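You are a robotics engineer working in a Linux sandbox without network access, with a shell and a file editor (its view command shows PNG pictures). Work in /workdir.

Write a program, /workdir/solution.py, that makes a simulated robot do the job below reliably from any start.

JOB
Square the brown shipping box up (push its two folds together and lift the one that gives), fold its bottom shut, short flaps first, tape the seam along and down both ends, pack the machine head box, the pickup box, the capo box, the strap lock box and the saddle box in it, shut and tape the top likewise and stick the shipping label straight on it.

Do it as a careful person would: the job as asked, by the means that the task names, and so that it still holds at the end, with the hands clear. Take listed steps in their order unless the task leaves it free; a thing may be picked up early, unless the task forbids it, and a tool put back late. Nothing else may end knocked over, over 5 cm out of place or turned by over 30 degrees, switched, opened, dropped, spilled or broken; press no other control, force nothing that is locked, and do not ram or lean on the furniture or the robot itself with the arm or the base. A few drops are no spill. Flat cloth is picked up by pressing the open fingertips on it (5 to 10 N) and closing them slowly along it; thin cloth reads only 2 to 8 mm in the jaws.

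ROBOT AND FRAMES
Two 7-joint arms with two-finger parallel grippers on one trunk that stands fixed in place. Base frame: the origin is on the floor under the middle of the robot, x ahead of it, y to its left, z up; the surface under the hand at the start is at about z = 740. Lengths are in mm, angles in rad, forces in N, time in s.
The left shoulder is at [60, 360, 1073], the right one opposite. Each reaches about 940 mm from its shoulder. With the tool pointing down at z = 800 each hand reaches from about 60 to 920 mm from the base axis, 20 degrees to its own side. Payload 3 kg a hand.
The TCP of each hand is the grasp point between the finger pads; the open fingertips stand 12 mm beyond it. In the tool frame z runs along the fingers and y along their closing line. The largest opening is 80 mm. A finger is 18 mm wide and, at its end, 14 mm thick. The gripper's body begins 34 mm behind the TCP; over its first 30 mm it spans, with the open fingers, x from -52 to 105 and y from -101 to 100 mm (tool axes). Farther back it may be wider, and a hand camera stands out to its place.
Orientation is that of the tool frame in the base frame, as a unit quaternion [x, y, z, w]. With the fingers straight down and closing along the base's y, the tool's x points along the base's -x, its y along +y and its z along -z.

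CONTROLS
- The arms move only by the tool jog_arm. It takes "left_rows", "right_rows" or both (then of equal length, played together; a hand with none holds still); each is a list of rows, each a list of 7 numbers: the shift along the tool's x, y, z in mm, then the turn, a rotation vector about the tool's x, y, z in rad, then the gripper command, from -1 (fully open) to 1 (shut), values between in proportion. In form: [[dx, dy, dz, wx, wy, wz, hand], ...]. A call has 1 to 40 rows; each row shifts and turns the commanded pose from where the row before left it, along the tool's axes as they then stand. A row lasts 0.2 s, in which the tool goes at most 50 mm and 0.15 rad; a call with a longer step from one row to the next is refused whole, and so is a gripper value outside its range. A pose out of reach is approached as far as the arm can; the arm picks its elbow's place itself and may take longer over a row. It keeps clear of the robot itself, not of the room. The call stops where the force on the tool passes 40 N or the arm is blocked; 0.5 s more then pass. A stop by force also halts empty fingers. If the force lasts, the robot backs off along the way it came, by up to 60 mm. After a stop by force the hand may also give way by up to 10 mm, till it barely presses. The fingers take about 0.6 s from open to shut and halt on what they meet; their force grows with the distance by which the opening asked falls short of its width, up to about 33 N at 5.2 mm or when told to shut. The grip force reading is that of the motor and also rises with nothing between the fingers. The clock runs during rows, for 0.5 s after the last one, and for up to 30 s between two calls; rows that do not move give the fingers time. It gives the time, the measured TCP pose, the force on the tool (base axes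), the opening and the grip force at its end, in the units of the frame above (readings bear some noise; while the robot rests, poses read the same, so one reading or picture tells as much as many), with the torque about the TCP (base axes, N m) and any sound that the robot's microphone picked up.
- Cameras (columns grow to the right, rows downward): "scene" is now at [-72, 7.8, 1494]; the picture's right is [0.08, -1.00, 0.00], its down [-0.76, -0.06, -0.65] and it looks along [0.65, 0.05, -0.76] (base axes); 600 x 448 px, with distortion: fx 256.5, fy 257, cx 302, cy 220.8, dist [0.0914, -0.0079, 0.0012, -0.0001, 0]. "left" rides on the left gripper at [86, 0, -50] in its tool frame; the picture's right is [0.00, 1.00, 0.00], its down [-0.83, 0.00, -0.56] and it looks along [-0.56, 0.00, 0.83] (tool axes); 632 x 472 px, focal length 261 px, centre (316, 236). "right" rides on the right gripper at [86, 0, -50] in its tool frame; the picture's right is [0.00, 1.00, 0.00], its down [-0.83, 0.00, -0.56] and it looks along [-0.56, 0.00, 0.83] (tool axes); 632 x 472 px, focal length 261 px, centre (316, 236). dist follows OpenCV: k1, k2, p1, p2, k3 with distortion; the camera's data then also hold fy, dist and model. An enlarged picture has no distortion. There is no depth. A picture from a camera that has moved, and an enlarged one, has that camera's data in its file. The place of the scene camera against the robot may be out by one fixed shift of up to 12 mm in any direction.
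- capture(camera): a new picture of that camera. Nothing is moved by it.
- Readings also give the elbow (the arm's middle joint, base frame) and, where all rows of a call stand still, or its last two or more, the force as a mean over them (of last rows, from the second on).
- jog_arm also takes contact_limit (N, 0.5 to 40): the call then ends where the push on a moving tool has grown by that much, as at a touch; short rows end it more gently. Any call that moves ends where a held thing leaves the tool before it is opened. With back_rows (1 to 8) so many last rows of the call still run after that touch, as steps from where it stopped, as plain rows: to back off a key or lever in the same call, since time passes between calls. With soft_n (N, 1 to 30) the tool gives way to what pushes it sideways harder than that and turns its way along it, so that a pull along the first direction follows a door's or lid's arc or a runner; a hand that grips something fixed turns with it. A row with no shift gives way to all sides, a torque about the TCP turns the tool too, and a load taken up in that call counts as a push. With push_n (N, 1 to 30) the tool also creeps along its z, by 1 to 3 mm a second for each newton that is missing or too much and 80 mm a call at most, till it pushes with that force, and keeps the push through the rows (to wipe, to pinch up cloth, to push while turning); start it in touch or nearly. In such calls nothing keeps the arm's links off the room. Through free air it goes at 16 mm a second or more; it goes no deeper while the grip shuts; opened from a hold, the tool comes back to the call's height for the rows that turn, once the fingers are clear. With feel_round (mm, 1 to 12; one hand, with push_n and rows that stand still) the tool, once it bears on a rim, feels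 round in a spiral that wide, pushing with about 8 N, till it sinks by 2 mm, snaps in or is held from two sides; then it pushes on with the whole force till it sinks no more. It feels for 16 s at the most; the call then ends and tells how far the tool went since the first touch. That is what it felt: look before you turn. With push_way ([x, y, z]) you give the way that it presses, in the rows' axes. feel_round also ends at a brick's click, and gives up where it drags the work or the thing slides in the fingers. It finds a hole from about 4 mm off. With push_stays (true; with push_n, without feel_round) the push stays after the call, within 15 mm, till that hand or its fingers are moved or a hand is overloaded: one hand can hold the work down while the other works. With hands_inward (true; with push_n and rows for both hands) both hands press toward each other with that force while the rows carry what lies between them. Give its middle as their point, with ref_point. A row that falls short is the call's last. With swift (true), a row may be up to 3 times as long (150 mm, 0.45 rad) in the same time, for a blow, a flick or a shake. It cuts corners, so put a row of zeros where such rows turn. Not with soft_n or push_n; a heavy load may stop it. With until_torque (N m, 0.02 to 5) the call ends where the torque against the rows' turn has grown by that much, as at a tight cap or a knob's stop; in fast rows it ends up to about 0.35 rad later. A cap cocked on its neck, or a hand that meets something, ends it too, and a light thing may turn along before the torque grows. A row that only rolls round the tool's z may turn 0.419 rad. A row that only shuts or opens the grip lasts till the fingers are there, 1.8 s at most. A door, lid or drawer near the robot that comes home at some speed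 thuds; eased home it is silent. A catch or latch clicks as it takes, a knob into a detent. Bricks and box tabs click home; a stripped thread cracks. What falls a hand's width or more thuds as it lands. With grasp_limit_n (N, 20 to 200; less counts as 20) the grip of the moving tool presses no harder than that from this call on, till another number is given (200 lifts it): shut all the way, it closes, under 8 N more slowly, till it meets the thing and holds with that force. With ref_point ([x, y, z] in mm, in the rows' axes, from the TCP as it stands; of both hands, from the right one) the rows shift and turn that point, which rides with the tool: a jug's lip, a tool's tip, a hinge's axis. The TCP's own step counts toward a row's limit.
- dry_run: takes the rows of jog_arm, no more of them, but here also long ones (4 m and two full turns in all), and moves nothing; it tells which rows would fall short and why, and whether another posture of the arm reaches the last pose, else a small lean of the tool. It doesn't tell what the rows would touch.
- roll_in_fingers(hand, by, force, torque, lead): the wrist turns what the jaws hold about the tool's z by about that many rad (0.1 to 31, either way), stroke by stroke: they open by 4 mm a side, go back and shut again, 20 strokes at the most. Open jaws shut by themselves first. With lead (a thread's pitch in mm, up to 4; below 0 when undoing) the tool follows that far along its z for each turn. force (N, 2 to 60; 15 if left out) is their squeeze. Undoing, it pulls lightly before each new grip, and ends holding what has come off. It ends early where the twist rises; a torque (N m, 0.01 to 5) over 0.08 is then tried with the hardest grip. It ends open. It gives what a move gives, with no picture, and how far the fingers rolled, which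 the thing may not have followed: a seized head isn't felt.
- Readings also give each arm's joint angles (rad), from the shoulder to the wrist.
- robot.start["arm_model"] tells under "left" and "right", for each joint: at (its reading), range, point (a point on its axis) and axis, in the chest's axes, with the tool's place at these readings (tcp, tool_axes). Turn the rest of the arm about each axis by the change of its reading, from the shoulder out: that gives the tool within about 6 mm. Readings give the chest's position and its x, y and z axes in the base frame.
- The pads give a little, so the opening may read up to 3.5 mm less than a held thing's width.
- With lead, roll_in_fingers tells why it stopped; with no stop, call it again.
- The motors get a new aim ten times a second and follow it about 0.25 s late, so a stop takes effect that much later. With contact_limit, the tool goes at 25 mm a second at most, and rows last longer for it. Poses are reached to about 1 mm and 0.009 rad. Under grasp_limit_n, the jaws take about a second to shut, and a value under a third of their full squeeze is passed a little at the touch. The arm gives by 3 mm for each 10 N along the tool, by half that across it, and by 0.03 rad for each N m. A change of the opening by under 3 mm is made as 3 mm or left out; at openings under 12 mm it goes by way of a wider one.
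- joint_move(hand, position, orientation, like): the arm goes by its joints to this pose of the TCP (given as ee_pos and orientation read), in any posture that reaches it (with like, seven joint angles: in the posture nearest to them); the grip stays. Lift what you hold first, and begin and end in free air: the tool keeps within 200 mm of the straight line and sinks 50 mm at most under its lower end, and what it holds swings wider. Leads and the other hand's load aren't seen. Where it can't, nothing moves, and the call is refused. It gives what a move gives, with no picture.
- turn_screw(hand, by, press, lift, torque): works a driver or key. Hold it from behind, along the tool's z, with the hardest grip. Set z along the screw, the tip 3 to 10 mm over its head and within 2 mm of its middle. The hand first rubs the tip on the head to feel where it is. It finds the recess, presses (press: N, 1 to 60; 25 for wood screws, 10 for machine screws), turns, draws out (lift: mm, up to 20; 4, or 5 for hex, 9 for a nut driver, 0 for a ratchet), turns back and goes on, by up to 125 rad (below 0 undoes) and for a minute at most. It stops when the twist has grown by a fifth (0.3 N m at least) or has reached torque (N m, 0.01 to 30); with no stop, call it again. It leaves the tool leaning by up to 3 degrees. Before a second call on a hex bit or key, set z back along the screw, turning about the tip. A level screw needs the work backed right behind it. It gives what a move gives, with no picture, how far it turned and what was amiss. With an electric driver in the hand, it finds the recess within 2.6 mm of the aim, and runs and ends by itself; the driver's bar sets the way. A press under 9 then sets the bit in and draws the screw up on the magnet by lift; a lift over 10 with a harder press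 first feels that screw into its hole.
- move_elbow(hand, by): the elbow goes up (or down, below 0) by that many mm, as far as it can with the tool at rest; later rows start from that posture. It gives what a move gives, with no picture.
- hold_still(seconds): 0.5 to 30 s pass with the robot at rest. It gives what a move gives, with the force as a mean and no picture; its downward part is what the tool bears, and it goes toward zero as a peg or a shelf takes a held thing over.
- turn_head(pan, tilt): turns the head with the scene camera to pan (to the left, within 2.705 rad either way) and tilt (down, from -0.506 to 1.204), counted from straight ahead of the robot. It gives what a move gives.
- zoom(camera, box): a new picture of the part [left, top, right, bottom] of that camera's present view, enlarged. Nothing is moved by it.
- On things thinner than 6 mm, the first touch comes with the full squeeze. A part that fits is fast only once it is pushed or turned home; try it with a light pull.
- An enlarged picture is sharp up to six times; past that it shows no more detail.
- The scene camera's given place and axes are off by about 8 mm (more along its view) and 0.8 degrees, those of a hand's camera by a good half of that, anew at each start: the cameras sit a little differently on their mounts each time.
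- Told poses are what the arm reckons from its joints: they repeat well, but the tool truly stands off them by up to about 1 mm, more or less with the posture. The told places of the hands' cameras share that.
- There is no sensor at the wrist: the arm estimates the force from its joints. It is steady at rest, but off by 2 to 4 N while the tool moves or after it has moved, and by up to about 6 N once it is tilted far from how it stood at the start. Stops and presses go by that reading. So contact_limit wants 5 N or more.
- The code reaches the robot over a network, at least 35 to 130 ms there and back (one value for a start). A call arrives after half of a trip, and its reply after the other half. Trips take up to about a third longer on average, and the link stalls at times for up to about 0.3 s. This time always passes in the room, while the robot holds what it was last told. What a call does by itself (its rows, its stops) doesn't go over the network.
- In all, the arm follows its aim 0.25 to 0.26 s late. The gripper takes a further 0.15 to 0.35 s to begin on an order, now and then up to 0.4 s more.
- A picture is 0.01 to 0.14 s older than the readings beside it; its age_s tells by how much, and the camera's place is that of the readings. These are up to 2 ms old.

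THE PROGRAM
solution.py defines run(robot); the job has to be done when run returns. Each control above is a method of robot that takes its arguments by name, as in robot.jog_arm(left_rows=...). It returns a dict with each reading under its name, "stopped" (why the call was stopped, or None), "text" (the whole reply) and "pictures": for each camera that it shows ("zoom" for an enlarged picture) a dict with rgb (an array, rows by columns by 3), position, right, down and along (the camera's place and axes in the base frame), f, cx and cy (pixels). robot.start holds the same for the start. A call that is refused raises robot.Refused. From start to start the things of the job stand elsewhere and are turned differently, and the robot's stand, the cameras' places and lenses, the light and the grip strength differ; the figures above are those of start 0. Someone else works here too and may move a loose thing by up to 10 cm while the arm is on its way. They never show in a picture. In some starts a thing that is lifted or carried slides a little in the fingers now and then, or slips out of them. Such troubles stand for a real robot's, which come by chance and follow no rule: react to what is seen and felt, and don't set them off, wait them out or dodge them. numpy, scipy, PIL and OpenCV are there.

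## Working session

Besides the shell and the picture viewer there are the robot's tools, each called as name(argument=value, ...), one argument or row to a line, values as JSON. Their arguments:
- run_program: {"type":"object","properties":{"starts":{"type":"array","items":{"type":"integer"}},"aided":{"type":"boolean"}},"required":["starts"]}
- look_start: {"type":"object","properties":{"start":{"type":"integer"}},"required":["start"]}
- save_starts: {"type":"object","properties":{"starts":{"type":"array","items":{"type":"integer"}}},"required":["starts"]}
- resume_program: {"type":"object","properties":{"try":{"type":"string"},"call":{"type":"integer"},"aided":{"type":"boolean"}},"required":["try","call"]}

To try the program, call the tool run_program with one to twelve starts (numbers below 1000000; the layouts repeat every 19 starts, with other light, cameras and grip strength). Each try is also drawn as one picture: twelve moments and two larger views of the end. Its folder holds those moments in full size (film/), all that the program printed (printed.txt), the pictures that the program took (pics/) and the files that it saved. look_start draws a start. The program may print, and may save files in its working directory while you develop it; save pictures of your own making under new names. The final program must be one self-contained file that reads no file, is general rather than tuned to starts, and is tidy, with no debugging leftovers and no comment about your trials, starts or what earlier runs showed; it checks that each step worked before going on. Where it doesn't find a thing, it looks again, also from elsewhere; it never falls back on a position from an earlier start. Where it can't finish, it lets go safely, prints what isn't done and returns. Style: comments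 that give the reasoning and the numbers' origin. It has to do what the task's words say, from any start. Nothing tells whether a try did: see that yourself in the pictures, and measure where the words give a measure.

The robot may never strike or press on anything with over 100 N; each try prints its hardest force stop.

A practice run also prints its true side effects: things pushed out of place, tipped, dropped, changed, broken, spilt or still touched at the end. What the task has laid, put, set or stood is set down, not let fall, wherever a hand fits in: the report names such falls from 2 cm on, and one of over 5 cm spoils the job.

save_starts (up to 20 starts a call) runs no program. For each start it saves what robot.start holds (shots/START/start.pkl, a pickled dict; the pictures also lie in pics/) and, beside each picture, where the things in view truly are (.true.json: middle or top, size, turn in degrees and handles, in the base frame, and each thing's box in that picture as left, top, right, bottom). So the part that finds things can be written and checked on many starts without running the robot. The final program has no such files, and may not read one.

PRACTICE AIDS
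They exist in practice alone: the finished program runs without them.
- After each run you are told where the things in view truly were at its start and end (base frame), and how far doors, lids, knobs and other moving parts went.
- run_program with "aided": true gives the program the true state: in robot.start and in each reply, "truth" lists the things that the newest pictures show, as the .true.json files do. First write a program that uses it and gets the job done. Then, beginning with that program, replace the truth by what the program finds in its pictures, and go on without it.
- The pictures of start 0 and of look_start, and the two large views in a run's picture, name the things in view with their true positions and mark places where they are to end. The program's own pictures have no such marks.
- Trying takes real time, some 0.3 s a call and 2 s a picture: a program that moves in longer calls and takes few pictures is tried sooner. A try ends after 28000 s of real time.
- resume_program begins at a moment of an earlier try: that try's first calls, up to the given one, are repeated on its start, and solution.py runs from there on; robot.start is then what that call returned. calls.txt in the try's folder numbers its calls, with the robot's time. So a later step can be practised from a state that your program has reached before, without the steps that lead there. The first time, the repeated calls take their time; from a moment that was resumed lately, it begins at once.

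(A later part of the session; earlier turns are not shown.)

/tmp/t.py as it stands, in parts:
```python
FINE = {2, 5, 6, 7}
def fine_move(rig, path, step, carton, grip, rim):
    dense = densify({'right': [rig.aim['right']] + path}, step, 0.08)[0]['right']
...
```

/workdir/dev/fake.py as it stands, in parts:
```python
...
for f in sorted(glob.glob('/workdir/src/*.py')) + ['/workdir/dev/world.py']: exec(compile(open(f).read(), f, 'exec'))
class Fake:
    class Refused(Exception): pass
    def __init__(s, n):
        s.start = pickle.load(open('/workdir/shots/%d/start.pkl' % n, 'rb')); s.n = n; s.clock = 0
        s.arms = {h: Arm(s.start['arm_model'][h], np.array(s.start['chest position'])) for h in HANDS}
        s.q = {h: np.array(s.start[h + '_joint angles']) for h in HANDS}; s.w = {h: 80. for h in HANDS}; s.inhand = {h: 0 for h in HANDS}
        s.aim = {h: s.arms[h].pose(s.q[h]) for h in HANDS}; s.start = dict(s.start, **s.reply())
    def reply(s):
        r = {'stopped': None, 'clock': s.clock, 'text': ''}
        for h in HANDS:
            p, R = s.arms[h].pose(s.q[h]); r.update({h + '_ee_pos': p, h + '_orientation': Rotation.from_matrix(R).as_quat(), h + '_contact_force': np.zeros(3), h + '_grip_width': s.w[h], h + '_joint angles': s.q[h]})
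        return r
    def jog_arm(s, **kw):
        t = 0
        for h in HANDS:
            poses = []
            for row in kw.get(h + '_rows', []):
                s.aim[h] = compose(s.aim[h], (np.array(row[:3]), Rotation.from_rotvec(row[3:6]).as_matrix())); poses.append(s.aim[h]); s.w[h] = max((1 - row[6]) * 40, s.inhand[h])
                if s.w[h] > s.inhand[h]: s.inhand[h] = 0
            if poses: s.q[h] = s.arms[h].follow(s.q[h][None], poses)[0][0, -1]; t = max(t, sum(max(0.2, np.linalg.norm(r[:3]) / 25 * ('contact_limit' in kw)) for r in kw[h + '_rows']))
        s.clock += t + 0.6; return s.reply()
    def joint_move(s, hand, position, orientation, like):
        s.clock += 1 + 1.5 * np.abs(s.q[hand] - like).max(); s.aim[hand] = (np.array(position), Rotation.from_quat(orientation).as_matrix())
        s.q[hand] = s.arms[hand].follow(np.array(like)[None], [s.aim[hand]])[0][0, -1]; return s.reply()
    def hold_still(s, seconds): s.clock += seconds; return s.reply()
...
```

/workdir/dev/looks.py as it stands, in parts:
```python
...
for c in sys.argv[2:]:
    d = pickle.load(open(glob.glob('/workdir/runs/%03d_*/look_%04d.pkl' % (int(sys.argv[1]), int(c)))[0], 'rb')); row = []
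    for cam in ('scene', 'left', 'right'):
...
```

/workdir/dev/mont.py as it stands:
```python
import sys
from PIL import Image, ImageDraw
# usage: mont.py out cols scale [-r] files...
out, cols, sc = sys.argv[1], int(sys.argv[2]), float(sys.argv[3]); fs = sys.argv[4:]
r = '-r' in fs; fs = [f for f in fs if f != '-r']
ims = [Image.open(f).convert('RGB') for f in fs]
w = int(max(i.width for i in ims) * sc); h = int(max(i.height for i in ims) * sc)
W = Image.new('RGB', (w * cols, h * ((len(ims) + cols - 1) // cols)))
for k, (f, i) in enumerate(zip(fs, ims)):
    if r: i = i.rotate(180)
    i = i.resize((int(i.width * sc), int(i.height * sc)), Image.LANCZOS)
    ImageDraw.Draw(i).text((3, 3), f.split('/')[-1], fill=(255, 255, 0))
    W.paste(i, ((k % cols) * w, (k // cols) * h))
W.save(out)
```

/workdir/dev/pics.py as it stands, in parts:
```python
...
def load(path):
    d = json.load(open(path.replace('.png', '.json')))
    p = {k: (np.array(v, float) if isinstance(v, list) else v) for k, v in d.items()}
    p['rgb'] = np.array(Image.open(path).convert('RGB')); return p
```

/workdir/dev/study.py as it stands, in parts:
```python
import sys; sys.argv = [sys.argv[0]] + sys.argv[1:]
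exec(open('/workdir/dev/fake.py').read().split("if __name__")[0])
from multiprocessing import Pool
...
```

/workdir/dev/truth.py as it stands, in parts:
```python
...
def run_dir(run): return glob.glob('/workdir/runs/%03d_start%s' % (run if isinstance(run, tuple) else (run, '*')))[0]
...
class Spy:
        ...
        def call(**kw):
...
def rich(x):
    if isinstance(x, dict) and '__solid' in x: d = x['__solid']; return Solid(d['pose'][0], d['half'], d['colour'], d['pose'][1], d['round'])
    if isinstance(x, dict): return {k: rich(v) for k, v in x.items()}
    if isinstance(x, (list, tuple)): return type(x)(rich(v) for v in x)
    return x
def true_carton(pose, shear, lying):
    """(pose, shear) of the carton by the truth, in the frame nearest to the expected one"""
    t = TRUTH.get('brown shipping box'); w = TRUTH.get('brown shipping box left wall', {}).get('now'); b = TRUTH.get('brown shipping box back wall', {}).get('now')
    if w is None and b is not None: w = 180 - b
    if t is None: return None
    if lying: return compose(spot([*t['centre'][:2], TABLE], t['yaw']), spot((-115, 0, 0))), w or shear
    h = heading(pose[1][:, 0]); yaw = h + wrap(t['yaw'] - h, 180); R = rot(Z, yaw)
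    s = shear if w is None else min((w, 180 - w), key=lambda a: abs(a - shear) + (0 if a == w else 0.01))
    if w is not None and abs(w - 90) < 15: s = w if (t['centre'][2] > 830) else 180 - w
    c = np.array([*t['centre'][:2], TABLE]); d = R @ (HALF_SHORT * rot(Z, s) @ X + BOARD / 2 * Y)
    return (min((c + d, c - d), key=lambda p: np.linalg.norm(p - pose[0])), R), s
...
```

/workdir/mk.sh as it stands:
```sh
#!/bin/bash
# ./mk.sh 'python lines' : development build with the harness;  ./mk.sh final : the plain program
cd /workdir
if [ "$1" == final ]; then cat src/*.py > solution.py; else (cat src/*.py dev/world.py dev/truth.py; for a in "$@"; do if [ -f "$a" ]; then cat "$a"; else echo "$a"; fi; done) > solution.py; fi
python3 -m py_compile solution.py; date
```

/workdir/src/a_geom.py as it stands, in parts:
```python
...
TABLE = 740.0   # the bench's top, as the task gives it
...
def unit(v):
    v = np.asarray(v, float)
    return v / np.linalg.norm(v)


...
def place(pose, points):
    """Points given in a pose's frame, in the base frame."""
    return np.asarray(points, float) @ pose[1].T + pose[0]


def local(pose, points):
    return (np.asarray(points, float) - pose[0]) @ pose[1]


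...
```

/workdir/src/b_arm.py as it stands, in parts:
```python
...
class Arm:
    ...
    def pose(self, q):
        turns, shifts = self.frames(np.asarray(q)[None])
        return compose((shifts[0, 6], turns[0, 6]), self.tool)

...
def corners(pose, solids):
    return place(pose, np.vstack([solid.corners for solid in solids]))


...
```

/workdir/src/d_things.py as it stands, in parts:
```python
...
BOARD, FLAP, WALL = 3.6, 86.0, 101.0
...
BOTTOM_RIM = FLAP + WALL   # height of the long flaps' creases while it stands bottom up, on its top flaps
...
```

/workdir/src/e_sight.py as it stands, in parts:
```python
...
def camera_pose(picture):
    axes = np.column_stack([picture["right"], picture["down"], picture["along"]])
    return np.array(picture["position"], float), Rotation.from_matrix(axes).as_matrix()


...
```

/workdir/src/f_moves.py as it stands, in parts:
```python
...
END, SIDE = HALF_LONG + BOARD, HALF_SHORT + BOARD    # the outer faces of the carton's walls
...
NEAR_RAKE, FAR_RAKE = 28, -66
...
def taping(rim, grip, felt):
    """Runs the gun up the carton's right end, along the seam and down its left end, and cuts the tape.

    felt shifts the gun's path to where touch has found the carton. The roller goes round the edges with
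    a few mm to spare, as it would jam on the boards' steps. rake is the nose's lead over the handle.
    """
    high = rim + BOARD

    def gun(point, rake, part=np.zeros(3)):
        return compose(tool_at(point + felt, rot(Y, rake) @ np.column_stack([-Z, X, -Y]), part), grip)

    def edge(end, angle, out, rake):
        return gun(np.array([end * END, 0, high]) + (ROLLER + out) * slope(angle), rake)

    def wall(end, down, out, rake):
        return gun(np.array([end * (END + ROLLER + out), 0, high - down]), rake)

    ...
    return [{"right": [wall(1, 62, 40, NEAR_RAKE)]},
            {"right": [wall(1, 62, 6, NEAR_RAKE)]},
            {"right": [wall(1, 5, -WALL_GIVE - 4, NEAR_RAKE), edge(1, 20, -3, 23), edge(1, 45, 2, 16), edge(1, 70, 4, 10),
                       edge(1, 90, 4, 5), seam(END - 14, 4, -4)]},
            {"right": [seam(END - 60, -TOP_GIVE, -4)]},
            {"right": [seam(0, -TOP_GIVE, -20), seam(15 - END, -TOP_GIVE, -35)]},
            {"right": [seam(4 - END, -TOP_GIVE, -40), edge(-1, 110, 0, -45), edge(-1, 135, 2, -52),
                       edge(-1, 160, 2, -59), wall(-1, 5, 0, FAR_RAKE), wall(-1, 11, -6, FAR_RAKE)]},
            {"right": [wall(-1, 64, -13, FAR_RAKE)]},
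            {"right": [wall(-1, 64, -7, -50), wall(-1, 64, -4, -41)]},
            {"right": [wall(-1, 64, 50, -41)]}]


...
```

resume_program(
  try="runs/070_start6",
  call=338,
  aided=true,
)

```text
start 6: the program ran to its end; ended at 715 s after 116 calls; force stops 0; side effects: none; picture: runs/072_start6/film.png
truly, at the start (base frame, mm): brown shipping box middle [535.0, 171.0, 742.0], turned -90.0 degrees; machine head box middle [726.0, 376.0, 759.0], turned -90.0 degrees; brown shipping box inside top [490.0, 171.0, 829.0], turned -90.0 degrees; pickup box middle [411.0, 440.0, 758.0], turned -83.0 degrees; capo box middle [594.0, 447.0, 754.0], turned -87.0 degrees; strap lock box middle [798.0, 248.0, 755.0], turned -62.0 degrees; saddle box middle [821.0, 36.0, 752.0], turned -68.0 degrees; shipping label middle [680.0, -380.0, 815.0], turned -90.0 degrees; brown shipping box back wall middle [535.0, -1.0, 752.0], turned to 178.0 degrees (shut 90.0, open 0.0); red tape gun middle [548.0, -216.0, 769.0], turned 2.0 degrees; brown shipping box back bottom flap middle [441.0, -1.0, 752.0], turned to 0.0 degrees (shut 90.0, open 0.0); brown shipping box back top flap middle [629.0, -1.0, 752.0], turned to 0.0 degrees (shut 90.0, open 0.0); brown shipping box left bottom flap middle [445.0, 200.0, 749.0], turned to 0.0 degrees (shut 90.0, open 0.0); brown shipping box front bottom flap middle [441.0, 171.0, 742.0], turned to 0.0 degrees (shut 90.0, open 0.0); brown shipping box left wall middle [535.0, 200.0, 749.0], turned to 2.0 degrees (shut 90.0, open 0.0); brown shipping box front top flap middle [629.0, 171.0, 742.0], turned to 0.0 degrees (shut 90.0, open 0.0)
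truly, at the end (base frame, mm): brown shipping box middle [471.0, 3.0, 792.0], turned 132.0 degrees; machine head box middle [463.0, 117.0, 766.0], turned 43.0 degrees; brown shipping box inside top [536.0, 62.0, 748.0], turned 132.0 degrees; pickup box middle [610.0, 17.0, 765.0], turned -138.0 degrees; capo box middle [518.0, 43.0, 757.0], turned 42.0 degrees; strap lock box middle [516.0, 43.0, 786.0], turned 42.0 degrees; saddle box middle [821.0, 36.0, 752.0], turned -68.0 degrees; shipping label middle [680.0, -380.0, 815.0], turned -90.0 degrees; red tape gun middle [551.0, -217.0, 769.0], turned 1.0 degrees; brown shipping box left wall middle [615.0, -24.0, 792.0], turned to 89.7 degrees (shut 90.0, open 0.0); brown shipping box left top flap middle [585.0, 8.0, 839.0], turned to 89.9 degrees (shut 90.0, open 0.0); brown shipping box front top flap middle [504.0, 33.0, 843.0], turned to 89.9 degrees (shut 90.0, open 0.0); label feeder middle [706.0, -380.0, 777.0], turned -90.0 degrees; brown shipping box left bottom flap middle [585.0, 8.0, 745.0], turned to 89.7 degrees (shut 90.0, open 0.0); brown shipping box front bottom flap middle [504.0, 33.0, 742.0], turned to 90.0 degrees (shut 90.0, open 0.0); brown shipping box back top flap middle [568.0, 93.0, 843.0], turned to 90.2 degrees (shut 90.0, open 0.0)
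truly, parts that move: brown shipping box back wall turns from 90 (shut) to 0 (open) degrees: 178 at the start, 90.2 to 178 on the way, 90.3 at the end; brown shipping box back bottom flap turns from 90 (shut) to 0 (open) degrees: 0 at the start, 0 to 90.1 on the way, 90 at the end; brown shipping box back top flap turns from 90 (shut) to 0 (open) degrees: 0 at the start, 0 to 90.3 on the way, 90.2 at the end; brown shipping box left bottom flap turns from 90 (shut) to 0 (open) degrees: 0 at the start, 0 to 89.8 on the way, 89.7 at the end; brown shipping box front bottom flap turns from 90 (shut) to 0 (open) degrees: 0 at the start, 0 to 90.1 on the way, 90 at the end; brown shipping box left wall turns from 90 (shut) to 0 (open) degrees: 2 at the start, 2 to 89.8 on the way, 89.7 at the end; brown shipping box front top flap turns from 90 (shut) to 0 (open) degrees: 0 at the start, -0.2 to 90 on the way, 89.9 at the end; brown shipping box right top flap turns from 90 (shut) to 0 (open) degrees: -0.1 at the start, -0.1 to 90 on the way, 89.9 at the end
 -6.2 meas 1.5 -6.0 F[ 1.7 -0.1 -5.6] w22.1
   NOTE #421 jog_arm ['heard: rip']
     #421 aim out -4.1 up -12.3 meas -0.9 -14.2 F[-4.3 -0.3 -5.9] w22.1
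   NOTE #422 jog_arm ['heard: rip']
     #422 aim out -5.4 up -21.9 meas -1.3 -23.3 F[-5.5  0.3 -5.6] w22.1
     #423 aim out -6.7 up -31.5 meas -2.2 -33.3 F[-3.9  0.1 -6.4] w22.4
   NOTE #424 jog_arm ['heard: rip']
     #424 aim out -7.9 up -41.2 meas -3.5 -43.1 F[-4.4  0.3 -5.1] w22.4
   NOTE #425 jog_arm ['heard: snap, rip']
     #425 aim out -9.2 up -50.8 meas -4.7 -52.4 F[-4.7 -0.2 -5.2] w22.8
   NOTE #426 jog_arm ['heard: rip']
     #426 aim out -10.5 up -60.4 meas -6.4 -62.4 F[-3.2  0.7 -6.2] w22.8
     #427 aim out -11.1 up -65.3 meas -7.2 -67.2 F[-5.4  1.3 -5.5] w23.1
     #428 aim out -10.9 up -65.9 meas -7.5 -67.4 F[-2.4  0.  -7.5] w23.1
     #429 aim out -10.5 up -66.3 meas -8.0 -67.7 F[-3.2 -0.2 -5.8] w23.1
     #430 aim out -9.7 up -66.5 meas -8.4 -67.2 F[-1.8  0.  -6.4] w23.1
     #431 aim out -8.7 up -66.4 meas -8.7 -66.4 F[-1.2  0.5 -6.1] w23.1
     #432 aim out -7.5 up -66.2 meas -7.8 -65.8 F[-0.1 -0.2 -5.7] w22.8
     #433 aim out -6.0 up -65.6 meas -7.1 -64.9 F[ 1.8  0.1 -6.4] w22.8
     #434 aim out -4.9 up -65.5 meas -5.9 -64.9 F[-0.5  1.4 -5.5] w22.4
     #435 aim out -4.2 up -65.7 meas -4.7 -64.7 F[ 0.5 -0.2 -6.7] w22.4
     #436 aim out -3.3 up -65.6 meas -4.8 -65.0 F[ 0.2  0.1 -6.7] w22.4
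     #437 aim out -2.1 up -65.2 meas -3.2 -64.1 F[ 0.3 -0.3 -5.9] w22.4
   689 #438 go(4, 10); go(5, 5); go(6, 5); go( l F[-2.4  2.5 12.3] d[ 0.5 -0.4  5.5] w79.9 | r F[ 0.8  0.3 -4.9] d[-0.3 -2.2 -0.1] w22.4
   691 #439 go(4, 10); go(5, 5); go(6, 5); go( l F[-0.8  1.7  0.2] d[ 0.  -0.6 -0.3] w79.9 | r F[ 1.  -0.7 -6.2] d[-0.2 -2.   0.1] w22.4
   look #441 carton moved [1.3 0.1] 0.0 BOX [471.0, 3.0, 792.0] y132.0 t90 bbf:90 btf:90.2 ftf:89.9 ltf:89.9 rtf:89.9 rw:89.7
   plan 0 1.5
   NOTE #444 joint_move ['heard: snap']
   710 #447 move(near, step=25)                r F[ 1.  -1.4 -4.1] d[ 0.4 -0.4  0.1] w22.1
   711 #448 move(down, step=8)                 r F[ 0.3 -0.8 -3.2] d[-0.2  0.   0.9] w22.1
   713 #449 grip({"right": 50})                r F[2.  0.2 1.4] d[0.5 0.2 2.2] w50.2
   714 #450 move(lift)                         r F[ 0.2  0.2 -0.6] d[-0.4 -0.7  0.5] w50.2
   look #453 carton moved [0. 0.] 0.0 BOX [471.0, 3.0, 792.0] y132.0 t90 btf:90.2 fbf:90 ftf:89.9 lbf:89.7 ltf:89.9 lw:89.7
      peek #454 end BOX [471.0, 3.0, 792.0] y132.0 t90 btf:90.2 fbf:90 ftf:89.9 lbf:89.7 ltf:89.9 lw:89.7
```

```bash
cd /workdir && sed -n '/go(1, 10)/,/#421 jog/p' runs/072_start6/printed.txt | sed 's/ go(1, 10); feel(-X, 4.5, 6 + WALL_.*| r/ r/; s/jog_arm//' | cut -c1-110 | grep -v "^   plan"; ls runs/072_start6/pics; python3 dev/mont.py /tmp/m.png 3 1 $(ls runs/072_start6/pics/*right*.png | sort -V | head -1)  $(ls runs/072_start6/pics/*zoom*.png | sort -V | tail -n 5)
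```

```text
   604 #363 r F[ 1.4 -1.3 -4.6] d[-0.  -0.3 -0.1] w22.1
   604 #364 r F[ 1.5 -2.1 -4.8] d[-0.1 -0.1 -0.2] w22.1
   606 #365 r F[ 1.2 -1.5 -4.3] d[ 0.  -0.3  0.4] w22.1
   606 #366 r F[ 0.6 -0.4 -4.1] d[-0.3 -0.3 -0. ] w22.1
   608 #367 r F[ 1.2 -1.6 -3.6] d[ 0.1 -0.7  0.6] w22.1
   608 #368 r F[ 2.1 -3.6 -4.1] d[ 0.5 -0.9  0.5] w22.1
   NOTE #369  ['heard: rip']
   609 #369 r F[ 2.8 -4.2 -3.9] d[ 0.7 -1.3  0.7] w22.1
   610 #370 r F[ 4.4 -4.5 -3.8] d[ 1.2 -2.   0.3] w22.1
   611 #371 r F[ 4.5 -4.6 -2.8] d[ 1.6 -2.2  1. ] w22.1
   612 #372 r F[ 5.5 -4.7 -2.7] d[ 1.8 -2.3  0.9] w22.1
felt [-1.9  0.   0. ]
     #373 aim out -9.5 up -52.5 meas -4.0 -55.2 F[ 5.5 -0.5 -4.9] w22.4
   NOTE #374  ['heard: snap, rip']
     #374 aim out -10.2 up -43.0 meas -4.7 -45.7 F[ 6.3 -0.4 -4.9] w22.4
   NOTE #375  ['heard: rip']
     #375 aim out -10.9 up -33.5 meas -5.2 -36.0 F[ 6.1 -0.9 -5. ] w22.4
     #376 aim out -11.5 up -24.0 meas -6.0 -26.8 F[ 6.3 -0.6 -5. ] w22.4
   NOTE #377  ['heard: rip']
     #377 aim out -12.2 up -14.5 meas -6.9 -17.2 F[ 5.8 -0.5 -4.7] w22.4
     #378 aim out -12.9 up -5.0 meas -7.3 -7.7 F[ 6.4 -0.7 -4. ] w22.8
     #379 aim out -9.3 up -1.1 meas -7.5 -1.7 F[ 3.3  0.4 -2.9] w22.8
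   NOTE #380  ['heard: rip']
     #380 aim out -5.4 up 3.1 meas -6.0 3.2 F[ 2.2 -0.5 -4.6] w22.1
     #381 aim out -5.1 up 5.1 meas -4.5 5.1 F[ 1.6 -0.8 -3.2] w22.1
     #382 aim out -4.6 up 7.3 meas -5.1 7.6 F[ 0.8  0.5 -4.6] w22.1
     #383 aim out -4.0 up 9.9 meas -3.3 9.7 F[ 2.  -1.2 -3.7] w22.1
     #384 aim out -5.5 up 11.4 meas -6.2 12.0 F[ 1.4 -0.7 -4.5] w22.1
     #385 aim out -7.0 up 13.1 meas -6.7 13.4 F[ 1.8 -0.4 -3.7] w22.1
     #386 aim out -8.4 up 15.0 meas -8.3 15.3 F[ 1.7 -0.8 -4.2] w22.1
     #387 aim out -10.6 up 15.3 meas -10.0 14.7 F[ 1.1 -1.2 -4.9] w22.1
     #388 aim out -12.8 up 15.7 meas -12.2 15.6 F[ 2.2  0.2 -5.1] w22.1
     #389 aim out -15.5 up 15.8 meas -15.0 15.8 F[ 2.6 -0.6 -4.2] w22.1
     #390 aim out -18.6 up 15.5 meas -17.7 15.4 F[ 1.1  1.2 -4.7] w22.1
     #391 aim out -21.8 up 15.4 meas -22.6 15.4 F[ 1.5 -0.8 -4.6] w22.1
     #392 aim out -24.8 up 15.6 meas -24.8 15.3 F[ 2.3 -0.3 -5.4] w22.1
     #393 aim out -27.9 up 16.0 meas -27.5 15.4 F[ 1.4 -1.1 -5.4] w22.1
   634 #395 r F[ 0.4 -1.6 -4.3] d[-0.1 -1.  -0.1] w22.1
   635 #396 r F[ 1.  -0.8 -4.3] d[ 0.  -0.9  0.3] w22.1
   636 #397 r F[ 1.5 -1.5  0.7] d[ 0.  -0.8  1.3] w22.1
   637 #398 r F[ 1.8 -1.7  5.5] d[-0.4 -1.   2.7] w22.1
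felt [-1.9  0.  -1.2]
   NOTE #399  ['heard: rip']
   639 #399 r F[ 1.9 -1.1  3.3] d[-0.4 -0.9  3. ] w22.1
   NOTE #400  ['heard: rip']
   640 #400 move({"left": over["left"]}, step= l F[ 0.2  0.3 -0.7] d[-0.4 -0.2 -0.1] w79.9
   650 #404 move(down, step=15, last=GENTLY)   l F[-5.2  4.4 13.4] d[-0.3  0.2  5.5] w79.9
   NOTE #405  ['heard: rip, rip, rip, rip']
   656 #405 go(4, 10); go(5, 5); go(6, 5); go( l F[-5.   3.6 13.3] d[-0.3  0.2  5.5] w79.9 | r F[ 1.6 -1.7  0.
     #406 aim out -21.5 up 6.6 meas -23.4 8.7 F[ 2.2  0.4 -0.4] w21.8
     #407 aim out -17.9 up 6.6 meas -19.5 8.8 F[ 1.2 -0.9  0.3] w21.8
     #408 aim out -14.1 up 6.7 meas -16.3 8.5 F[ 1.7 -0.1 -0.4] w21.8
     #409 aim out -11.0 up 7.9 meas -10.8 7.3 F[ 0.9 -0.  -5.3] w22.1
     #410 aim out -7.7 up 9.3 meas -7.8 8.9 F[ 0.8 -0.2 -5.6] w22.1
     #411 aim out -5.2 up 9.6 meas -4.6 10.0 F[ 1.6 -0.5 -5.3] w22.1
     #412 aim out -3.3 up 9.1 meas -3.4 8.8 F[ 2.   0.5 -5.5] w22.1
     #413 aim out -1.3 up 8.7 meas -2.1 8.7 F[ 1.9  0.3 -5.7] w22.1
     #414 aim out 0.2 up 7.7 meas 0.9 7.3 F[ 2.  -0.5 -5.7] w22.1
     #415 aim out 1.2 up 5.8 meas 0.6 5.5 F[ 0.6  0.  -4.8] w22.1
     #416 aim out 2.3 up 4.3 meas 2.5 4.5 F[ 0.9 -0.2 -5.6] w22.1
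     #417 aim out 2.7 up 2.0 meas 2.1 2.8 F[ 1.7 -0.8 -5.4] w22.1
     #418 aim out 2.3 up -0.9 meas 2.1 -0.9 F[ 1.   0.5 -5. ] w22.1
     #419 aim out 2.0 up -3.6 meas 1.8 -3.1 F[ 1.2  1.1 -5.7] w22.1
     #420 aim out 1.9 up -6.2 meas 1.5 -6.0 F[ 1.7 -0.1 -5.6] w22.1
   NOTE #421  ['heard: rip']
385_scene.json
385_scene.png
394_zoom.json
394_zoom.png
395_zoom.json
395_zoom.png
396_zoom.json
396_zoom.png
408_zoom.json
408_zoom.png
409_zoom.json
409_zoom.png
443_right.json
443_right.png
490_zoom.json
490_zoom.png
491_zoom.json
491_zoom.png
502_zoom.json
502_zoom.png
503_zoom.json
503_zoom.png
504_zoom.json
504_zoom.png
505_scene.json
505_scene.png
```

View /tmp/m.png

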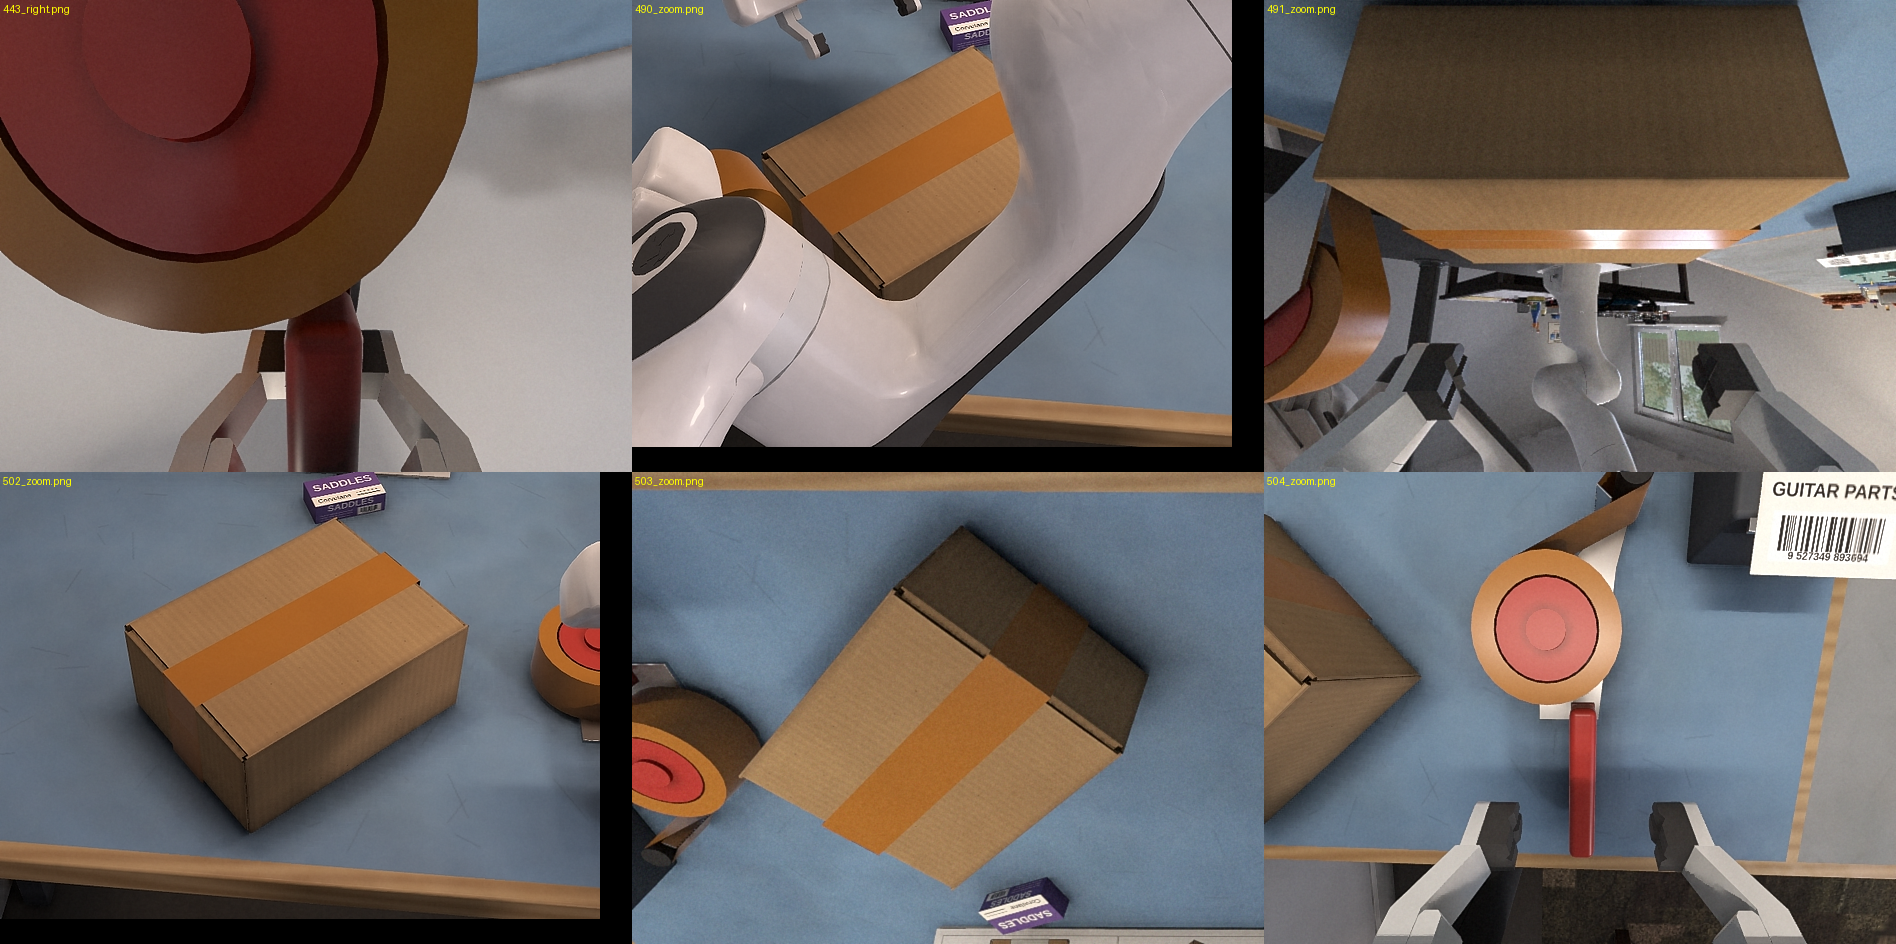

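```bash
cd /workdir && ls runs/068_start6/look* | tr '\n' ' '; cat > dev/faces.py <<'E'
"""faces.py run call...: the carton's end walls and top, rectified from the recorded looks"""
import sys; exec(open('/workdir/dev/fake.py').read().split("class Fake")[0]); exec(open('/workdir/dev/truth.py').read().split("def true_carton")[0])
def rectify(p, origin, u, v, w, h, s=2):
    U, V = np.meshgrid(np.arange(-w / 2, w / 2, 1 / s), np.arange(-h / 2, h / 2, 1 / s)); P = local(camera_pose(p), origin + U[..., None] * u + V[..., None] * v)
    rgb = cv2.imdecode(np.frombuffer(p['rgb'], np.uint8), 1)
    return cv2.remap(rgb, (P[..., 0] / P[..., 2] * p['f'] + p['cx'] - .5).astype('f4'), (P[..., 1] / P[..., 2] * p['f'] + p['cy'] - .5).astype('f4'), cv2.INTER_LINEAR)[..., ::-1]
tiles = []
for c in sys.argv[2:]:
    d = rich(pickle.load(open(run_dir(eval(sys.argv[1])) + '/look_%04d.pkl' % int(c), 'rb'))); pose = d['true']; top = corners(pose, d['solids'])[:, 2].max() - TABLE
    mid = 54 if d['solids'][0].pose[0][2] < 100 else 136.5
    for cam, p in d['pics'].items():
        for end in (-1, 1):
            o = place(pose, [end * END, 0, mid]); n = pose[1][:, 0] * end
            if unit(np.array(p['position']) - o) @ n > 0.2:
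                t = np.ascontiguousarray(rectify(p, o, np.cross(Z, n), -Z, 200, 130)); t = cv2.convertScaleAbs(t, alpha=1.6)
                for k in range(0, 109, 20): cv2.line(t, (0, 22 + 2 * k), (25, 22 + 2 * k), (0, 255, 255))
                cv2.putText(t, '%s %s %d' % (c, cam, end), (30, 14), 0, .5, (0, 255, 255)); tiles.append(t)
while len(tiles) % 4: tiles.append(tiles[0] * 0)
cv2.imwrite('/tmp/m.png', np.vstack([np.hstack(tiles[i:i + 4]) for i in range(0, len(tiles), 4)]))
E
python3 dev/faces.py 68 $(ls runs/068_start6/look* | sed 's/.*look_0*//; s/.pkl//' | awk '$1>140 && $1<190')
```

```text
runs/068_start6/look_0044.pkl runs/068_start6/look_0053.pkl runs/068_start6/look_0060.pkl runs/068_start6/look_0088.pkl runs/068_start6/look_0097.pkl runs/068_start6/look_0100.pkl runs/068_start6/look_0149.pkl runs/068_start6/look_0167.pkl runs/068_start6/look_0179.pkl runs/068_start6/look_0188.pkl runs/068_start6/look_0196.pkl runs/068_start6/look_0208.pkl runs/068_start6/look_0231.pkl runs/068_start6/look_0243.pkl 
```

View /tmp/m.png

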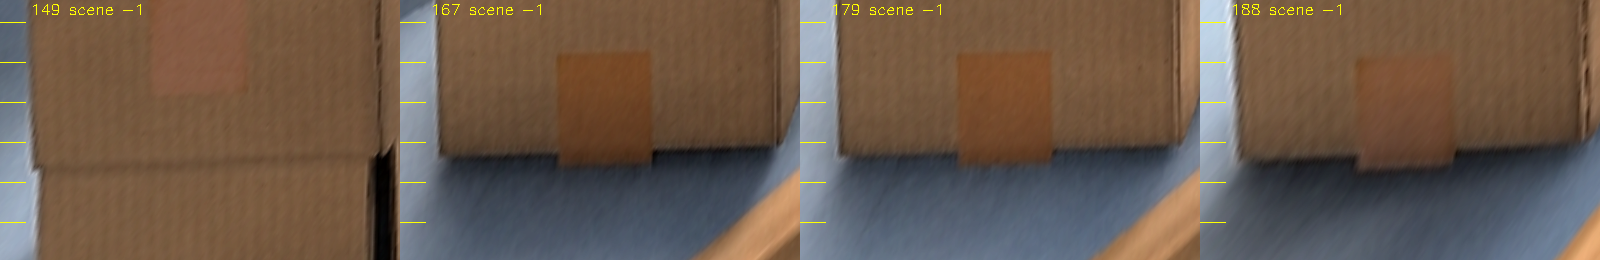

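```bash
cd /workdir; python3 - <<'E'
s=open('/tmp/t.py').read()
s=s.replace("FINE = {2, 5, 6, 7}","FINE = {2, 5, 6, 7}\n_taping = taping")
open('/tmp/t.py','w').write(s)
def sub(f,a,b):
    s=open(f).read(); assert s.count(a)==1,(f,a,s.count(a)); open(f,'w').write(s.replace(a,b))
sub('src/f_moves.py','''            {"right": [wall(-1, 64, -13, FAR_RAKE)]},
            {"right": [wall(-1, 64, -7, -50), wall(-1, 64, -4, -41)]},
            {"right": [wall(-1, 64, 50, -41)]}]''','''            {"right": [wall(-1, 64, -13, FAR_RAKE), wall(-1, last, -13 - (last - 64) / 10, FAR_RAKE)]},
            {"right": [wall(-1, last, -7, -50), wall(-1, last, -4, -41)]},
            {"right": [wall(-1, last, 50, -41)]}]''')
sub('src/f_moves.py','''    high = rim + BOARD

    def gun(''','''    high, last = rim + BOARD, 64 if rim == BOTTOM_RIM else 84

    def gun(''')
E
./mk.sh 'aid()' 'FROM=(70,14)' 'UNTIL=14' 'REPLAY=(72,405)' /tmp/t.py
```

```text
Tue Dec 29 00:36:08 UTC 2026
```

resume_program(
  try="runs/072_start6",
  call=405,
  aided=true,
)

```text
start 6: the program ran to its end; ended at 715 s after 52 calls; force stops 0; side effects: none; picture: runs/073_start6/film.png
truly, at the start (base frame, mm): brown shipping box middle [535.0, 171.0, 742.0], turned -90.0 degrees; machine head box middle [726.0, 376.0, 759.0], turned -90.0 degrees; brown shipping box inside top [490.0, 171.0, 829.0], turned -90.0 degrees; pickup box middle [411.0, 440.0, 758.0], turned -83.0 degrees; capo box middle [594.0, 447.0, 754.0], turned -87.0 degrees; strap lock box middle [798.0, 248.0, 755.0], turned -62.0 degrees; saddle box middle [821.0, 36.0, 752.0], turned -68.0 degrees; shipping label middle [680.0, -380.0, 815.0], turned -90.0 degrees; brown shipping box back wall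 middle [535.0, -1.0, 752.0], turned to 178.0 degrees (shut 90.0, open 0.0); red tape gun middle [548.0, -216.0, 769.0], turned 2.0 degrees; brown shipping box back bottom flap middle [441.0, -1.0, 752.0], turned to 0.0 degrees (shut 90.0, open 0.0); brown shipping box back top flap middle [629.0, -1.0, 752.0], turned to 0.0 degrees (shut 90.0, open 0.0); brown shipping box left bottom flap middle [445.0, 200.0, 749.0], turned to 0.0 degrees (shut 90.0, open 0.0); brown shipping box front bottom flap middle [441.0, 171.0, 742.0], turned to 0.0 degrees (shut 90.0, open 0.0); brown shipping box left wall middle [535.0, 200.0, 749.0], turned to 2.0 degrees (shut 90.0, open 0.0); brown shipping box front top flap middle [629.0, 171.0, 742.0], turned to 0.0 degrees (shut 90.0, open 0.0)
truly, at the end (base frame, mm): brown shipping box middle [472.0, 3.0, 792.0], turned 132.0 degrees; brown shipping box inside top [537.0, 62.0, 748.0], turned 132.0 degrees; pickup box middle [611.0, 16.0, 765.0], turned -138.0 degrees; capo box middle [519.0, 42.0, 757.0], turned 43.0 degrees; strap lock box middle [517.0, 43.0, 786.0], turned 42.0 degrees; saddle box middle [821.0, 36.0, 752.0], turned -68.0 degrees; shipping label middle [680.0, -380.0, 815.0], turned -90.0 degrees; red tape gun middle [551.0, -216.0, 769.0], turned 2.0 degrees; brown shipping box left wall middle [615.0, -24.0, 792.0], turned to 89.7 degrees (shut 90.0, open 0.0); brown shipping box left top flap middle [586.0, 8.0, 839.0], turned to 89.9 degrees (shut 90.0, open 0.0); brown shipping box front top flap middle [504.0, 32.0, 843.0], turned to 89.9 degrees (shut 90.0, open 0.0); label feeder middle [706.0, -380.0, 777.0], turned -90.0 degrees; brown shipping box left bottom flap middle [586.0, 8.0, 745.0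], turned to 89.7 degrees (shut 90.0, open 0.0); brown shipping box front bottom flap middle [504.0, 32.0, 742.0], turned to 90.0 degrees (shut 90.0, open 0.0); brown shipping box back top flap middle [569.0, 92.0, 843.0], turned to 90.2 degrees (shut 90.0, open 0.0); brown shipping box right top flap middle [487.0, 116.0, 839.0], turned to 89.9 degrees (shut 90.0, open 0.0)
truly, parts that move: brown shipping box back wall turns from 90 (shut) to 0 (open) degrees: 178 at the start, 90.2 to 178 on the way, 90.3 at the end; brown shipping box back bottom flap turns from 90 (shut) to 0 (open) degrees: 0 at the start, 0 to 90 on the way, 90 at the end; brown shipping box back top flap turns from 90 (shut) to 0 (open) degrees: 0 at the start, 0 to 90.3 on the way, 90.2 at the end; brown shipping box left bottom flap turns from 90 (shut) to 0 (open) degrees: 0 at the start, 0 to 89.7 on the way, 89.7 at the end; brown shipping box front bottom flap turns from 90 (shut) to 0 (open) degrees: 0 at the start, 0 to 90 on the way, 90 at the end; brown shipping box left wall turns from 90 (shut) to 0 (open) degrees: 2 at the start, 2 to 89.8 on the way, 89.7 at the end; brown shipping box front top flap turns from 90 (shut) to 0 (open) degrees: 0 at the start, 0 to 90 on the way, 89.9 at the end; brown shipping box left top flap turns from 90 (shut) to 0 (open) degrees: 86.7 at the start, 86.7 to 90 on the way, 89.9 at the end
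_arm ['heard: rip']
     #422 aim out -5.4 up -21.9 meas -1.2 -24.7 F[-5.2 -0.3 -5.6] w22.1
     #423 aim out -6.7 up -31.5 meas -2.2 -33.5 F[-3.3 -0.  -5.7] w22.4
   NOTE #424 jog_arm ['heard: rip']
     #424 aim out -7.9 up -41.2 meas -3.8 -43.6 F[-4.3 -0.  -5.1] w22.4
   NOTE #425 jog_arm ['heard: snap, rip']
     #425 aim out -9.2 up -50.8 meas -4.6 -52.5 F[-3.2  0.  -6.3] w22.8
   NOTE #426 jog_arm ['heard: rip']
     #426 aim out -10.5 up -60.4 meas -6.0 -62.7 F[-5.1  0.6 -5.6] w22.8
     #427 aim out -11.5 up -69.3 meas -7.0 -70.6 F[-4.3  0.4 -5. ] w23.1
   NOTE #428 jog_arm ['heard: rip']
     #428 aim out -12.3 up -77.3 meas -7.3 -79.4 F[-5.   0.1 -5.7] w23.1
     #429 aim out -13.1 up -85.3 meas -8.8 -84.2 F[-5.3  0.7 -2. ] w23.4
     #430 aim out -12.6 up -85.9 meas -9.2 -85.0 F[-5.4 -0.6 -3.9] w23.4
     #431 aim out -11.9 up -86.3 meas -9.7 -85.7 F[-3.6 -0.4 -3.4] w23.4
     #432 aim out -10.8 up -86.5 meas -9.9 -86.1 F[-1.2  0.9 -5.8] w23.1
     #433 aim out -9.5 up -86.4 meas -10.1 -86.3 F[ 0.1  0.6 -7.3] w23.1
     #434 aim out -7.9 up -86.2 meas -9.5 -85.5 F[ 0.9 -0.4 -6.2] w23.1
     #435 aim out -6.1 up -85.6 meas -6.4 -85.0 F[ 0.8  0.8 -5.7] w22.8
     #436 aim out -4.9 up -85.5 meas -5.9 -85.1 F[ 1.   1.3 -5.3] w22.8
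     #437 aim out -4.2 up -85.7 meas -2.3 -84.6 F[-2.9  0.2 -5.3] w22.4
     #438 aim out -3.3 up -85.6 meas 2.0 -84.6 F[-6.5  0.2 -3.2] w22.4
     #439 aim out -2.1 up -85.2 meas 5.0 -83.9 F[-10.4  -1.1  -2.4] w22.4
   694 #440 go(4, 10); go(5, 5); go(6, 5); go( l F[-0.9  1.  12.3] d[ 1.2 -0.7  5.5] w79.9 | r F[ 0.9  0.7 -5.2] d[-0.2 -2.   0.1] w22.4
   695 #441 go(4, 10); go(5, 5); go(6, 5); go( l F[-1.   0.8 -0.6] d[0.  0.4 0.8] w79.9
   look #443 carton moved [1.9 0.8] 0.0 BOX [472.0, 3.0, 792.0] y132.0 t90 bbf:90 btf:90.2 ftf:89.9 ltf:89.9 lw:89.7 rtf:89.9 rw:89.7
   plan 0 1.5
   NOTE #446 joint_move ['heard: snap']
   710 #450 move(near, step=25)                r F[ 1.  -0.9 -4.1] d[-0.3  0.4 -1. ] w22.1
   711 #451 move(down, step=8)                 r F[ 0.8 -0.5 -2.8] d[-0.7  0.4  1.1] w22.1
   713 #452 grip({"right": 50})                r F[-0.6 -1.   3. ] d[-0.3  0.2  1.4] w50.2
   714 #453 move(lift)                         r F[ 0.6 -0.4 -1.2] d[-0.6 -0.7  0. ] w50.2
   look #456 carton moved [0. 0.] 0.0 BOX [472.0, 3.0, 792.0] y132.0 t90 btf:90.2 fbf:90 ftf:89.9 lbf:89.7 ltf:89.9 lw:89.7 rtf:89.9
      peek #457 end BOX [472.0, 3.0, 792.0] y132.0 t90 btf:90.2 fbf:90 ftf:89.9 lbf:89.7 ltf:89.9 lw:89.7 rtf:89.9
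```

```bash
cd /workdir && python3 - <<'E'
def sub(f,a,b):
    s=open(f).read(); assert s.count(a)==1,(f,a,s.count(a)); open(f,'w').write(s.replace(a,b))
sub('src/f_moves.py','''[wall(-1, 64, -13, FAR_RAKE), wall(-1, last, -13 - (last - 64) / 10, FAR_RAKE)]''','''[wall(-1, last, -5 - last / 8, FAR_RAKE)]''')
sub('src/f_moves.py','''[wall(-1, last, -7, -50), wall(-1, last, -4, -41)]''','''[wall(-1, last, -7, -50), wall(-1, last, -4, -39), wall(-1, last, -14, -39)]''')
sub('src/f_moves.py','else 84','else 56')
E
./mk.sh 'aid()' 'FROM=(70,14)' 'UNTIL=14' 'REPLAY=(72,405)' /tmp/t.py
```

```text
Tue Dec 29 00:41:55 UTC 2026
```

resume_program(
  try="runs/072_start6",
  call=405,
  aided=true,
)

```text
start 6: the program ran to its end; ended at 715 s after 51 calls; force stops 0; side effects: none; picture: runs/074_start6/film.png
truly, at the start (base frame, mm): brown shipping box middle [535.0, 171.0, 742.0], turned -90.0 degrees; machine head box middle [726.0, 376.0, 759.0], turned -90.0 degrees; brown shipping box inside top [490.0, 171.0, 829.0], turned -90.0 degrees; pickup box middle [411.0, 440.0, 758.0], turned -83.0 degrees; capo box middle [594.0, 447.0, 754.0], turned -87.0 degrees; strap lock box middle [798.0, 248.0, 755.0], turned -62.0 degrees; saddle box middle [821.0, 36.0, 752.0], turned -68.0 degrees; shipping label middle [680.0, -380.0, 815.0], turned -90.0 degrees; brown shipping box back wall middle [535.0, -1.0, 752.0], turned to 178.0 degrees (shut 90.0, open 0.0); red tape gun middle [548.0, -216.0, 769.0], turned 2.0 degrees; brown shipping box back bottom flap middle [441.0, -1.0, 752.0], turned to 0.0 degrees (shut 90.0, open 0.0); brown shipping box back top flap middle [629.0, -1.0, 752.0], turned to 0.0 degrees (shut 90.0, open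 0.0); brown shipping box left bottom flap middle [445.0, 200.0, 749.0], turned to 0.0 degrees (shut 90.0, open 0.0); brown shipping box front bottom flap middle [441.0, 171.0, 742.0], turned to 0.0 degrees (shut 90.0, open 0.0); brown shipping box left wall middle [535.0, 200.0, 749.0], turned to 2.0 degrees (shut 90.0, open 0.0); brown shipping box front top flap middle [629.0, 171.0, 742.0], turned to 0.0 degrees (shut 90.0, open 0.0)
truly, at the end (base frame, mm): brown shipping box middle [471.0, 3.0, 792.0], turned 132.0 degrees; saddle box middle [821.0, 36.0, 752.0], turned -68.0 degrees; shipping label middle [680.0, -380.0, 815.0], turned -90.0 degrees; red tape gun middle [551.0, -216.0, 769.0], turned 2.0 degrees; brown shipping box left wall middle [615.0, -24.0, 792.0], turned to 89.7 degrees (shut 90.0, open 0.0); brown shipping box left top flap middle [585.0, 9.0, 839.0], turned to 89.9 degrees (shut 90.0, open 0.0); brown shipping box front top flap middle [503.0, 33.0, 843.0], turned to 89.9 degrees (shut 90.0, open 0.0); label feeder middle [706.0, -380.0, 777.0], turned -90.0 degrees; brown shipping box left bottom flap middle [585.0, 9.0, 745.0], turned to 89.7 degrees (shut 90.0, open 0.0); brown shipping box back top flap middle [568.0, 93.0, 843.0], turned to 90.2 degrees (shut 90.0, open 0.0); brown shipping box right top flap middle [487.0, 117.0, 839.0], turned to 89.9 degrees (shut 90.0, open 0.0); brown shipping box back wall middle [601.0, 122.0, 792.0], turned to 90.3 degrees (shut 90.0, open 0.0); brown shipping box right wall middle [457.0, 149.0, 792.0], turned to 89.7 degrees (shut 90.0, open 0.0)
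truly, parts that move: brown shipping box back wall turns from 90 (shut) to 0 (open) degrees: 178 at the start, 90.2 to 178 on the way, 90.3 at the end; brown shipping box back bottom flap turns from 90 (shut) to 0 (open) degrees: 0 at the start, 0 to 0 on the way, 0 at the end; brown shipping box back top flap turns from 90 (shut) to 0 (open) degrees: 0 at the start, 0 to 90.3 on the way, 90.2 at the end; brown shipping box left bottom flap turns from 90 (shut) to 0 (open) degrees: 0 at the start, 0 to 89.7 on the way, 89.7 at the end; brown shipping box front bottom flap turns from 90 (shut) to 0 (open) degrees: 0 at the start, 0 to 90 on the way, 90 at the end; brown shipping box left wall turns from 90 (shut) to 0 (open) degrees: 2 at the start, 2 to 89.7 on the way, 89.7 at the end; brown shipping box front top flap turns from 90 (shut) to 0 (open) degrees: 0 at the start, 0 to 90 on the way, 89.9 at the end; brown shipping box right top flap turns from 90 (shut) to 0 (open) degrees: 90 at the start, 89.9 to 90 on the way, 89.9 at the end
 #422 aim out -5.3 up -21.3 meas -1.1 -23.7 F[-4.1 -0.2 -5.3] w22.1
     #423 aim out -6.5 up -30.3 meas -1.7 -32.8 F[-4.3 -0.3 -5.4] w22.1
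   NOTE #424 jog_arm ['heard: rip']
     #424 aim out -7.7 up -39.3 meas -3.1 -41.5 F[-5.   0.6 -6.3] w22.4
   NOTE #425 jog_arm ['heard: snap, rip']
     #425 aim out -8.9 up -48.3 meas -4.6 -51.1 F[-4.1  0.8 -6.3] w22.4
     #426 aim out -10.1 up -57.3 meas -5.0 -60.1 F[-3.8  0.7 -6. ] w22.8
     #427 aim out -10.1 up -57.9 meas -5.6 -60.3 F[-3.6 -0.4 -6.1] w22.8
   NOTE #428 jog_arm ['heard: rip']
     #428 aim out -9.8 up -58.3 meas -6.0 -59.8 F[-2.2  0.9 -7.8] w22.8
   NOTE #429 jog_arm ['heard: rip']
     #429 aim out -9.2 up -58.5 meas -6.2 -59.5 F[-1.3  0.5 -6.9] w22.8
     #430 aim out -8.3 up -58.4 meas -6.4 -60.5 F[-2.1 -0.  -6.6] w22.8
     #431 aim out -7.2 up -58.2 meas -6.6 -58.6 F[ 0.9 -0.2 -5.9] w22.8
     #432 aim out -5.9 up -57.6 meas -6.3 -57.1 F[ 1.4  1.1 -6.8] w22.4
     #433 aim out -5.0 up -57.5 meas -4.6 -57.6 F[ 0.8  1.4 -6.6] w22.4
     #434 aim out -4.6 up -57.9 meas -5.0 -57.8 F[ 0.6  0.3 -6. ] w22.4
     #435 aim out -3.9 up -58.0 meas -3.9 -57.8 F[ 0.1  0.9 -5.8] w22.4
     #436 aim out -3.1 up -57.8 meas -2.9 -57.8 F[ 1.6  1.4 -5.6] w22.4
     #437 aim out -2.1 up -57.2 meas -2.4 -57.5 F[ 1.3 -0.  -6.1] w22.4
   NOTE #438 jog_arm ['heard: snap']
     #438 aim out -8.8 up -57.3 meas -2.5 -57.7 F[-5.3  0.5 -4. ] w22.4
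     #439 aim out -12.1 up -57.3 meas -3.9 -57.5 F[-7.   0.6 -1.8] w22.4
   694 #440 go(4, 10); go(5, 5); go(6, 5); go( l F[-2.9  2.  13.1] d[ 0.7 -0.1  5.5] w79.9 | r F[ 0.9 -0.3 -5.5] d[-0.8 -1.  -0.1] w22.4
   696 #441 go(4, 10); go(5, 5); go(6, 5); go( l F[-0.8  1.1 -0.1] d[ 0.   0.3 -0.1] w79.9 | r F[ 0.4 -0.9 -5.1] d[-0.7 -0.7  0. ] w22.4
   look #443 carton moved [1.3 0.1] 0.0 BOX [471.0, 3.0, 792.0] y132.0 t90 btf:90.2 ftf:89.9 ltf:89.9 lw:89.7 rtf:89.9 rw:89.7
   plan 0 1.5
   710 #449 move(near, step=25)                r F[ 1.4 -0.8 -4.7] d[-0.4 -0.1 -0.5] w22.1
   712 #450 move(down, step=8)                 r F[ 0.7 -0.8 -0.5] d[-0.6  0.   1. ] w22.1
   713 #451 grip({"right": 50})                r F[ 2.  -0.6  2.5] d[-0.6  0.3  1. ] w50.2
   715 #452 move(lift)                         r F[ 1.5 -0.9 -0.8] d[-0.2  0.6 -0.1] w50.2
   look #455 carton moved [0. 0.] 0.0 BOX [471.0, 3.0, 792.0] y132.0 t90 btf:90.2 fbf:90 ftf:89.9 ltf:89.9 lw:89.7 rtf:89.9 rw:89.7
      peek #456 end BOX [471.0, 3.0, 792.0] y132.0 t90 btf:90.2 ftf:89.9 ltf:89.9 lw:89.7 rtf:89.9 rw:89.7
```

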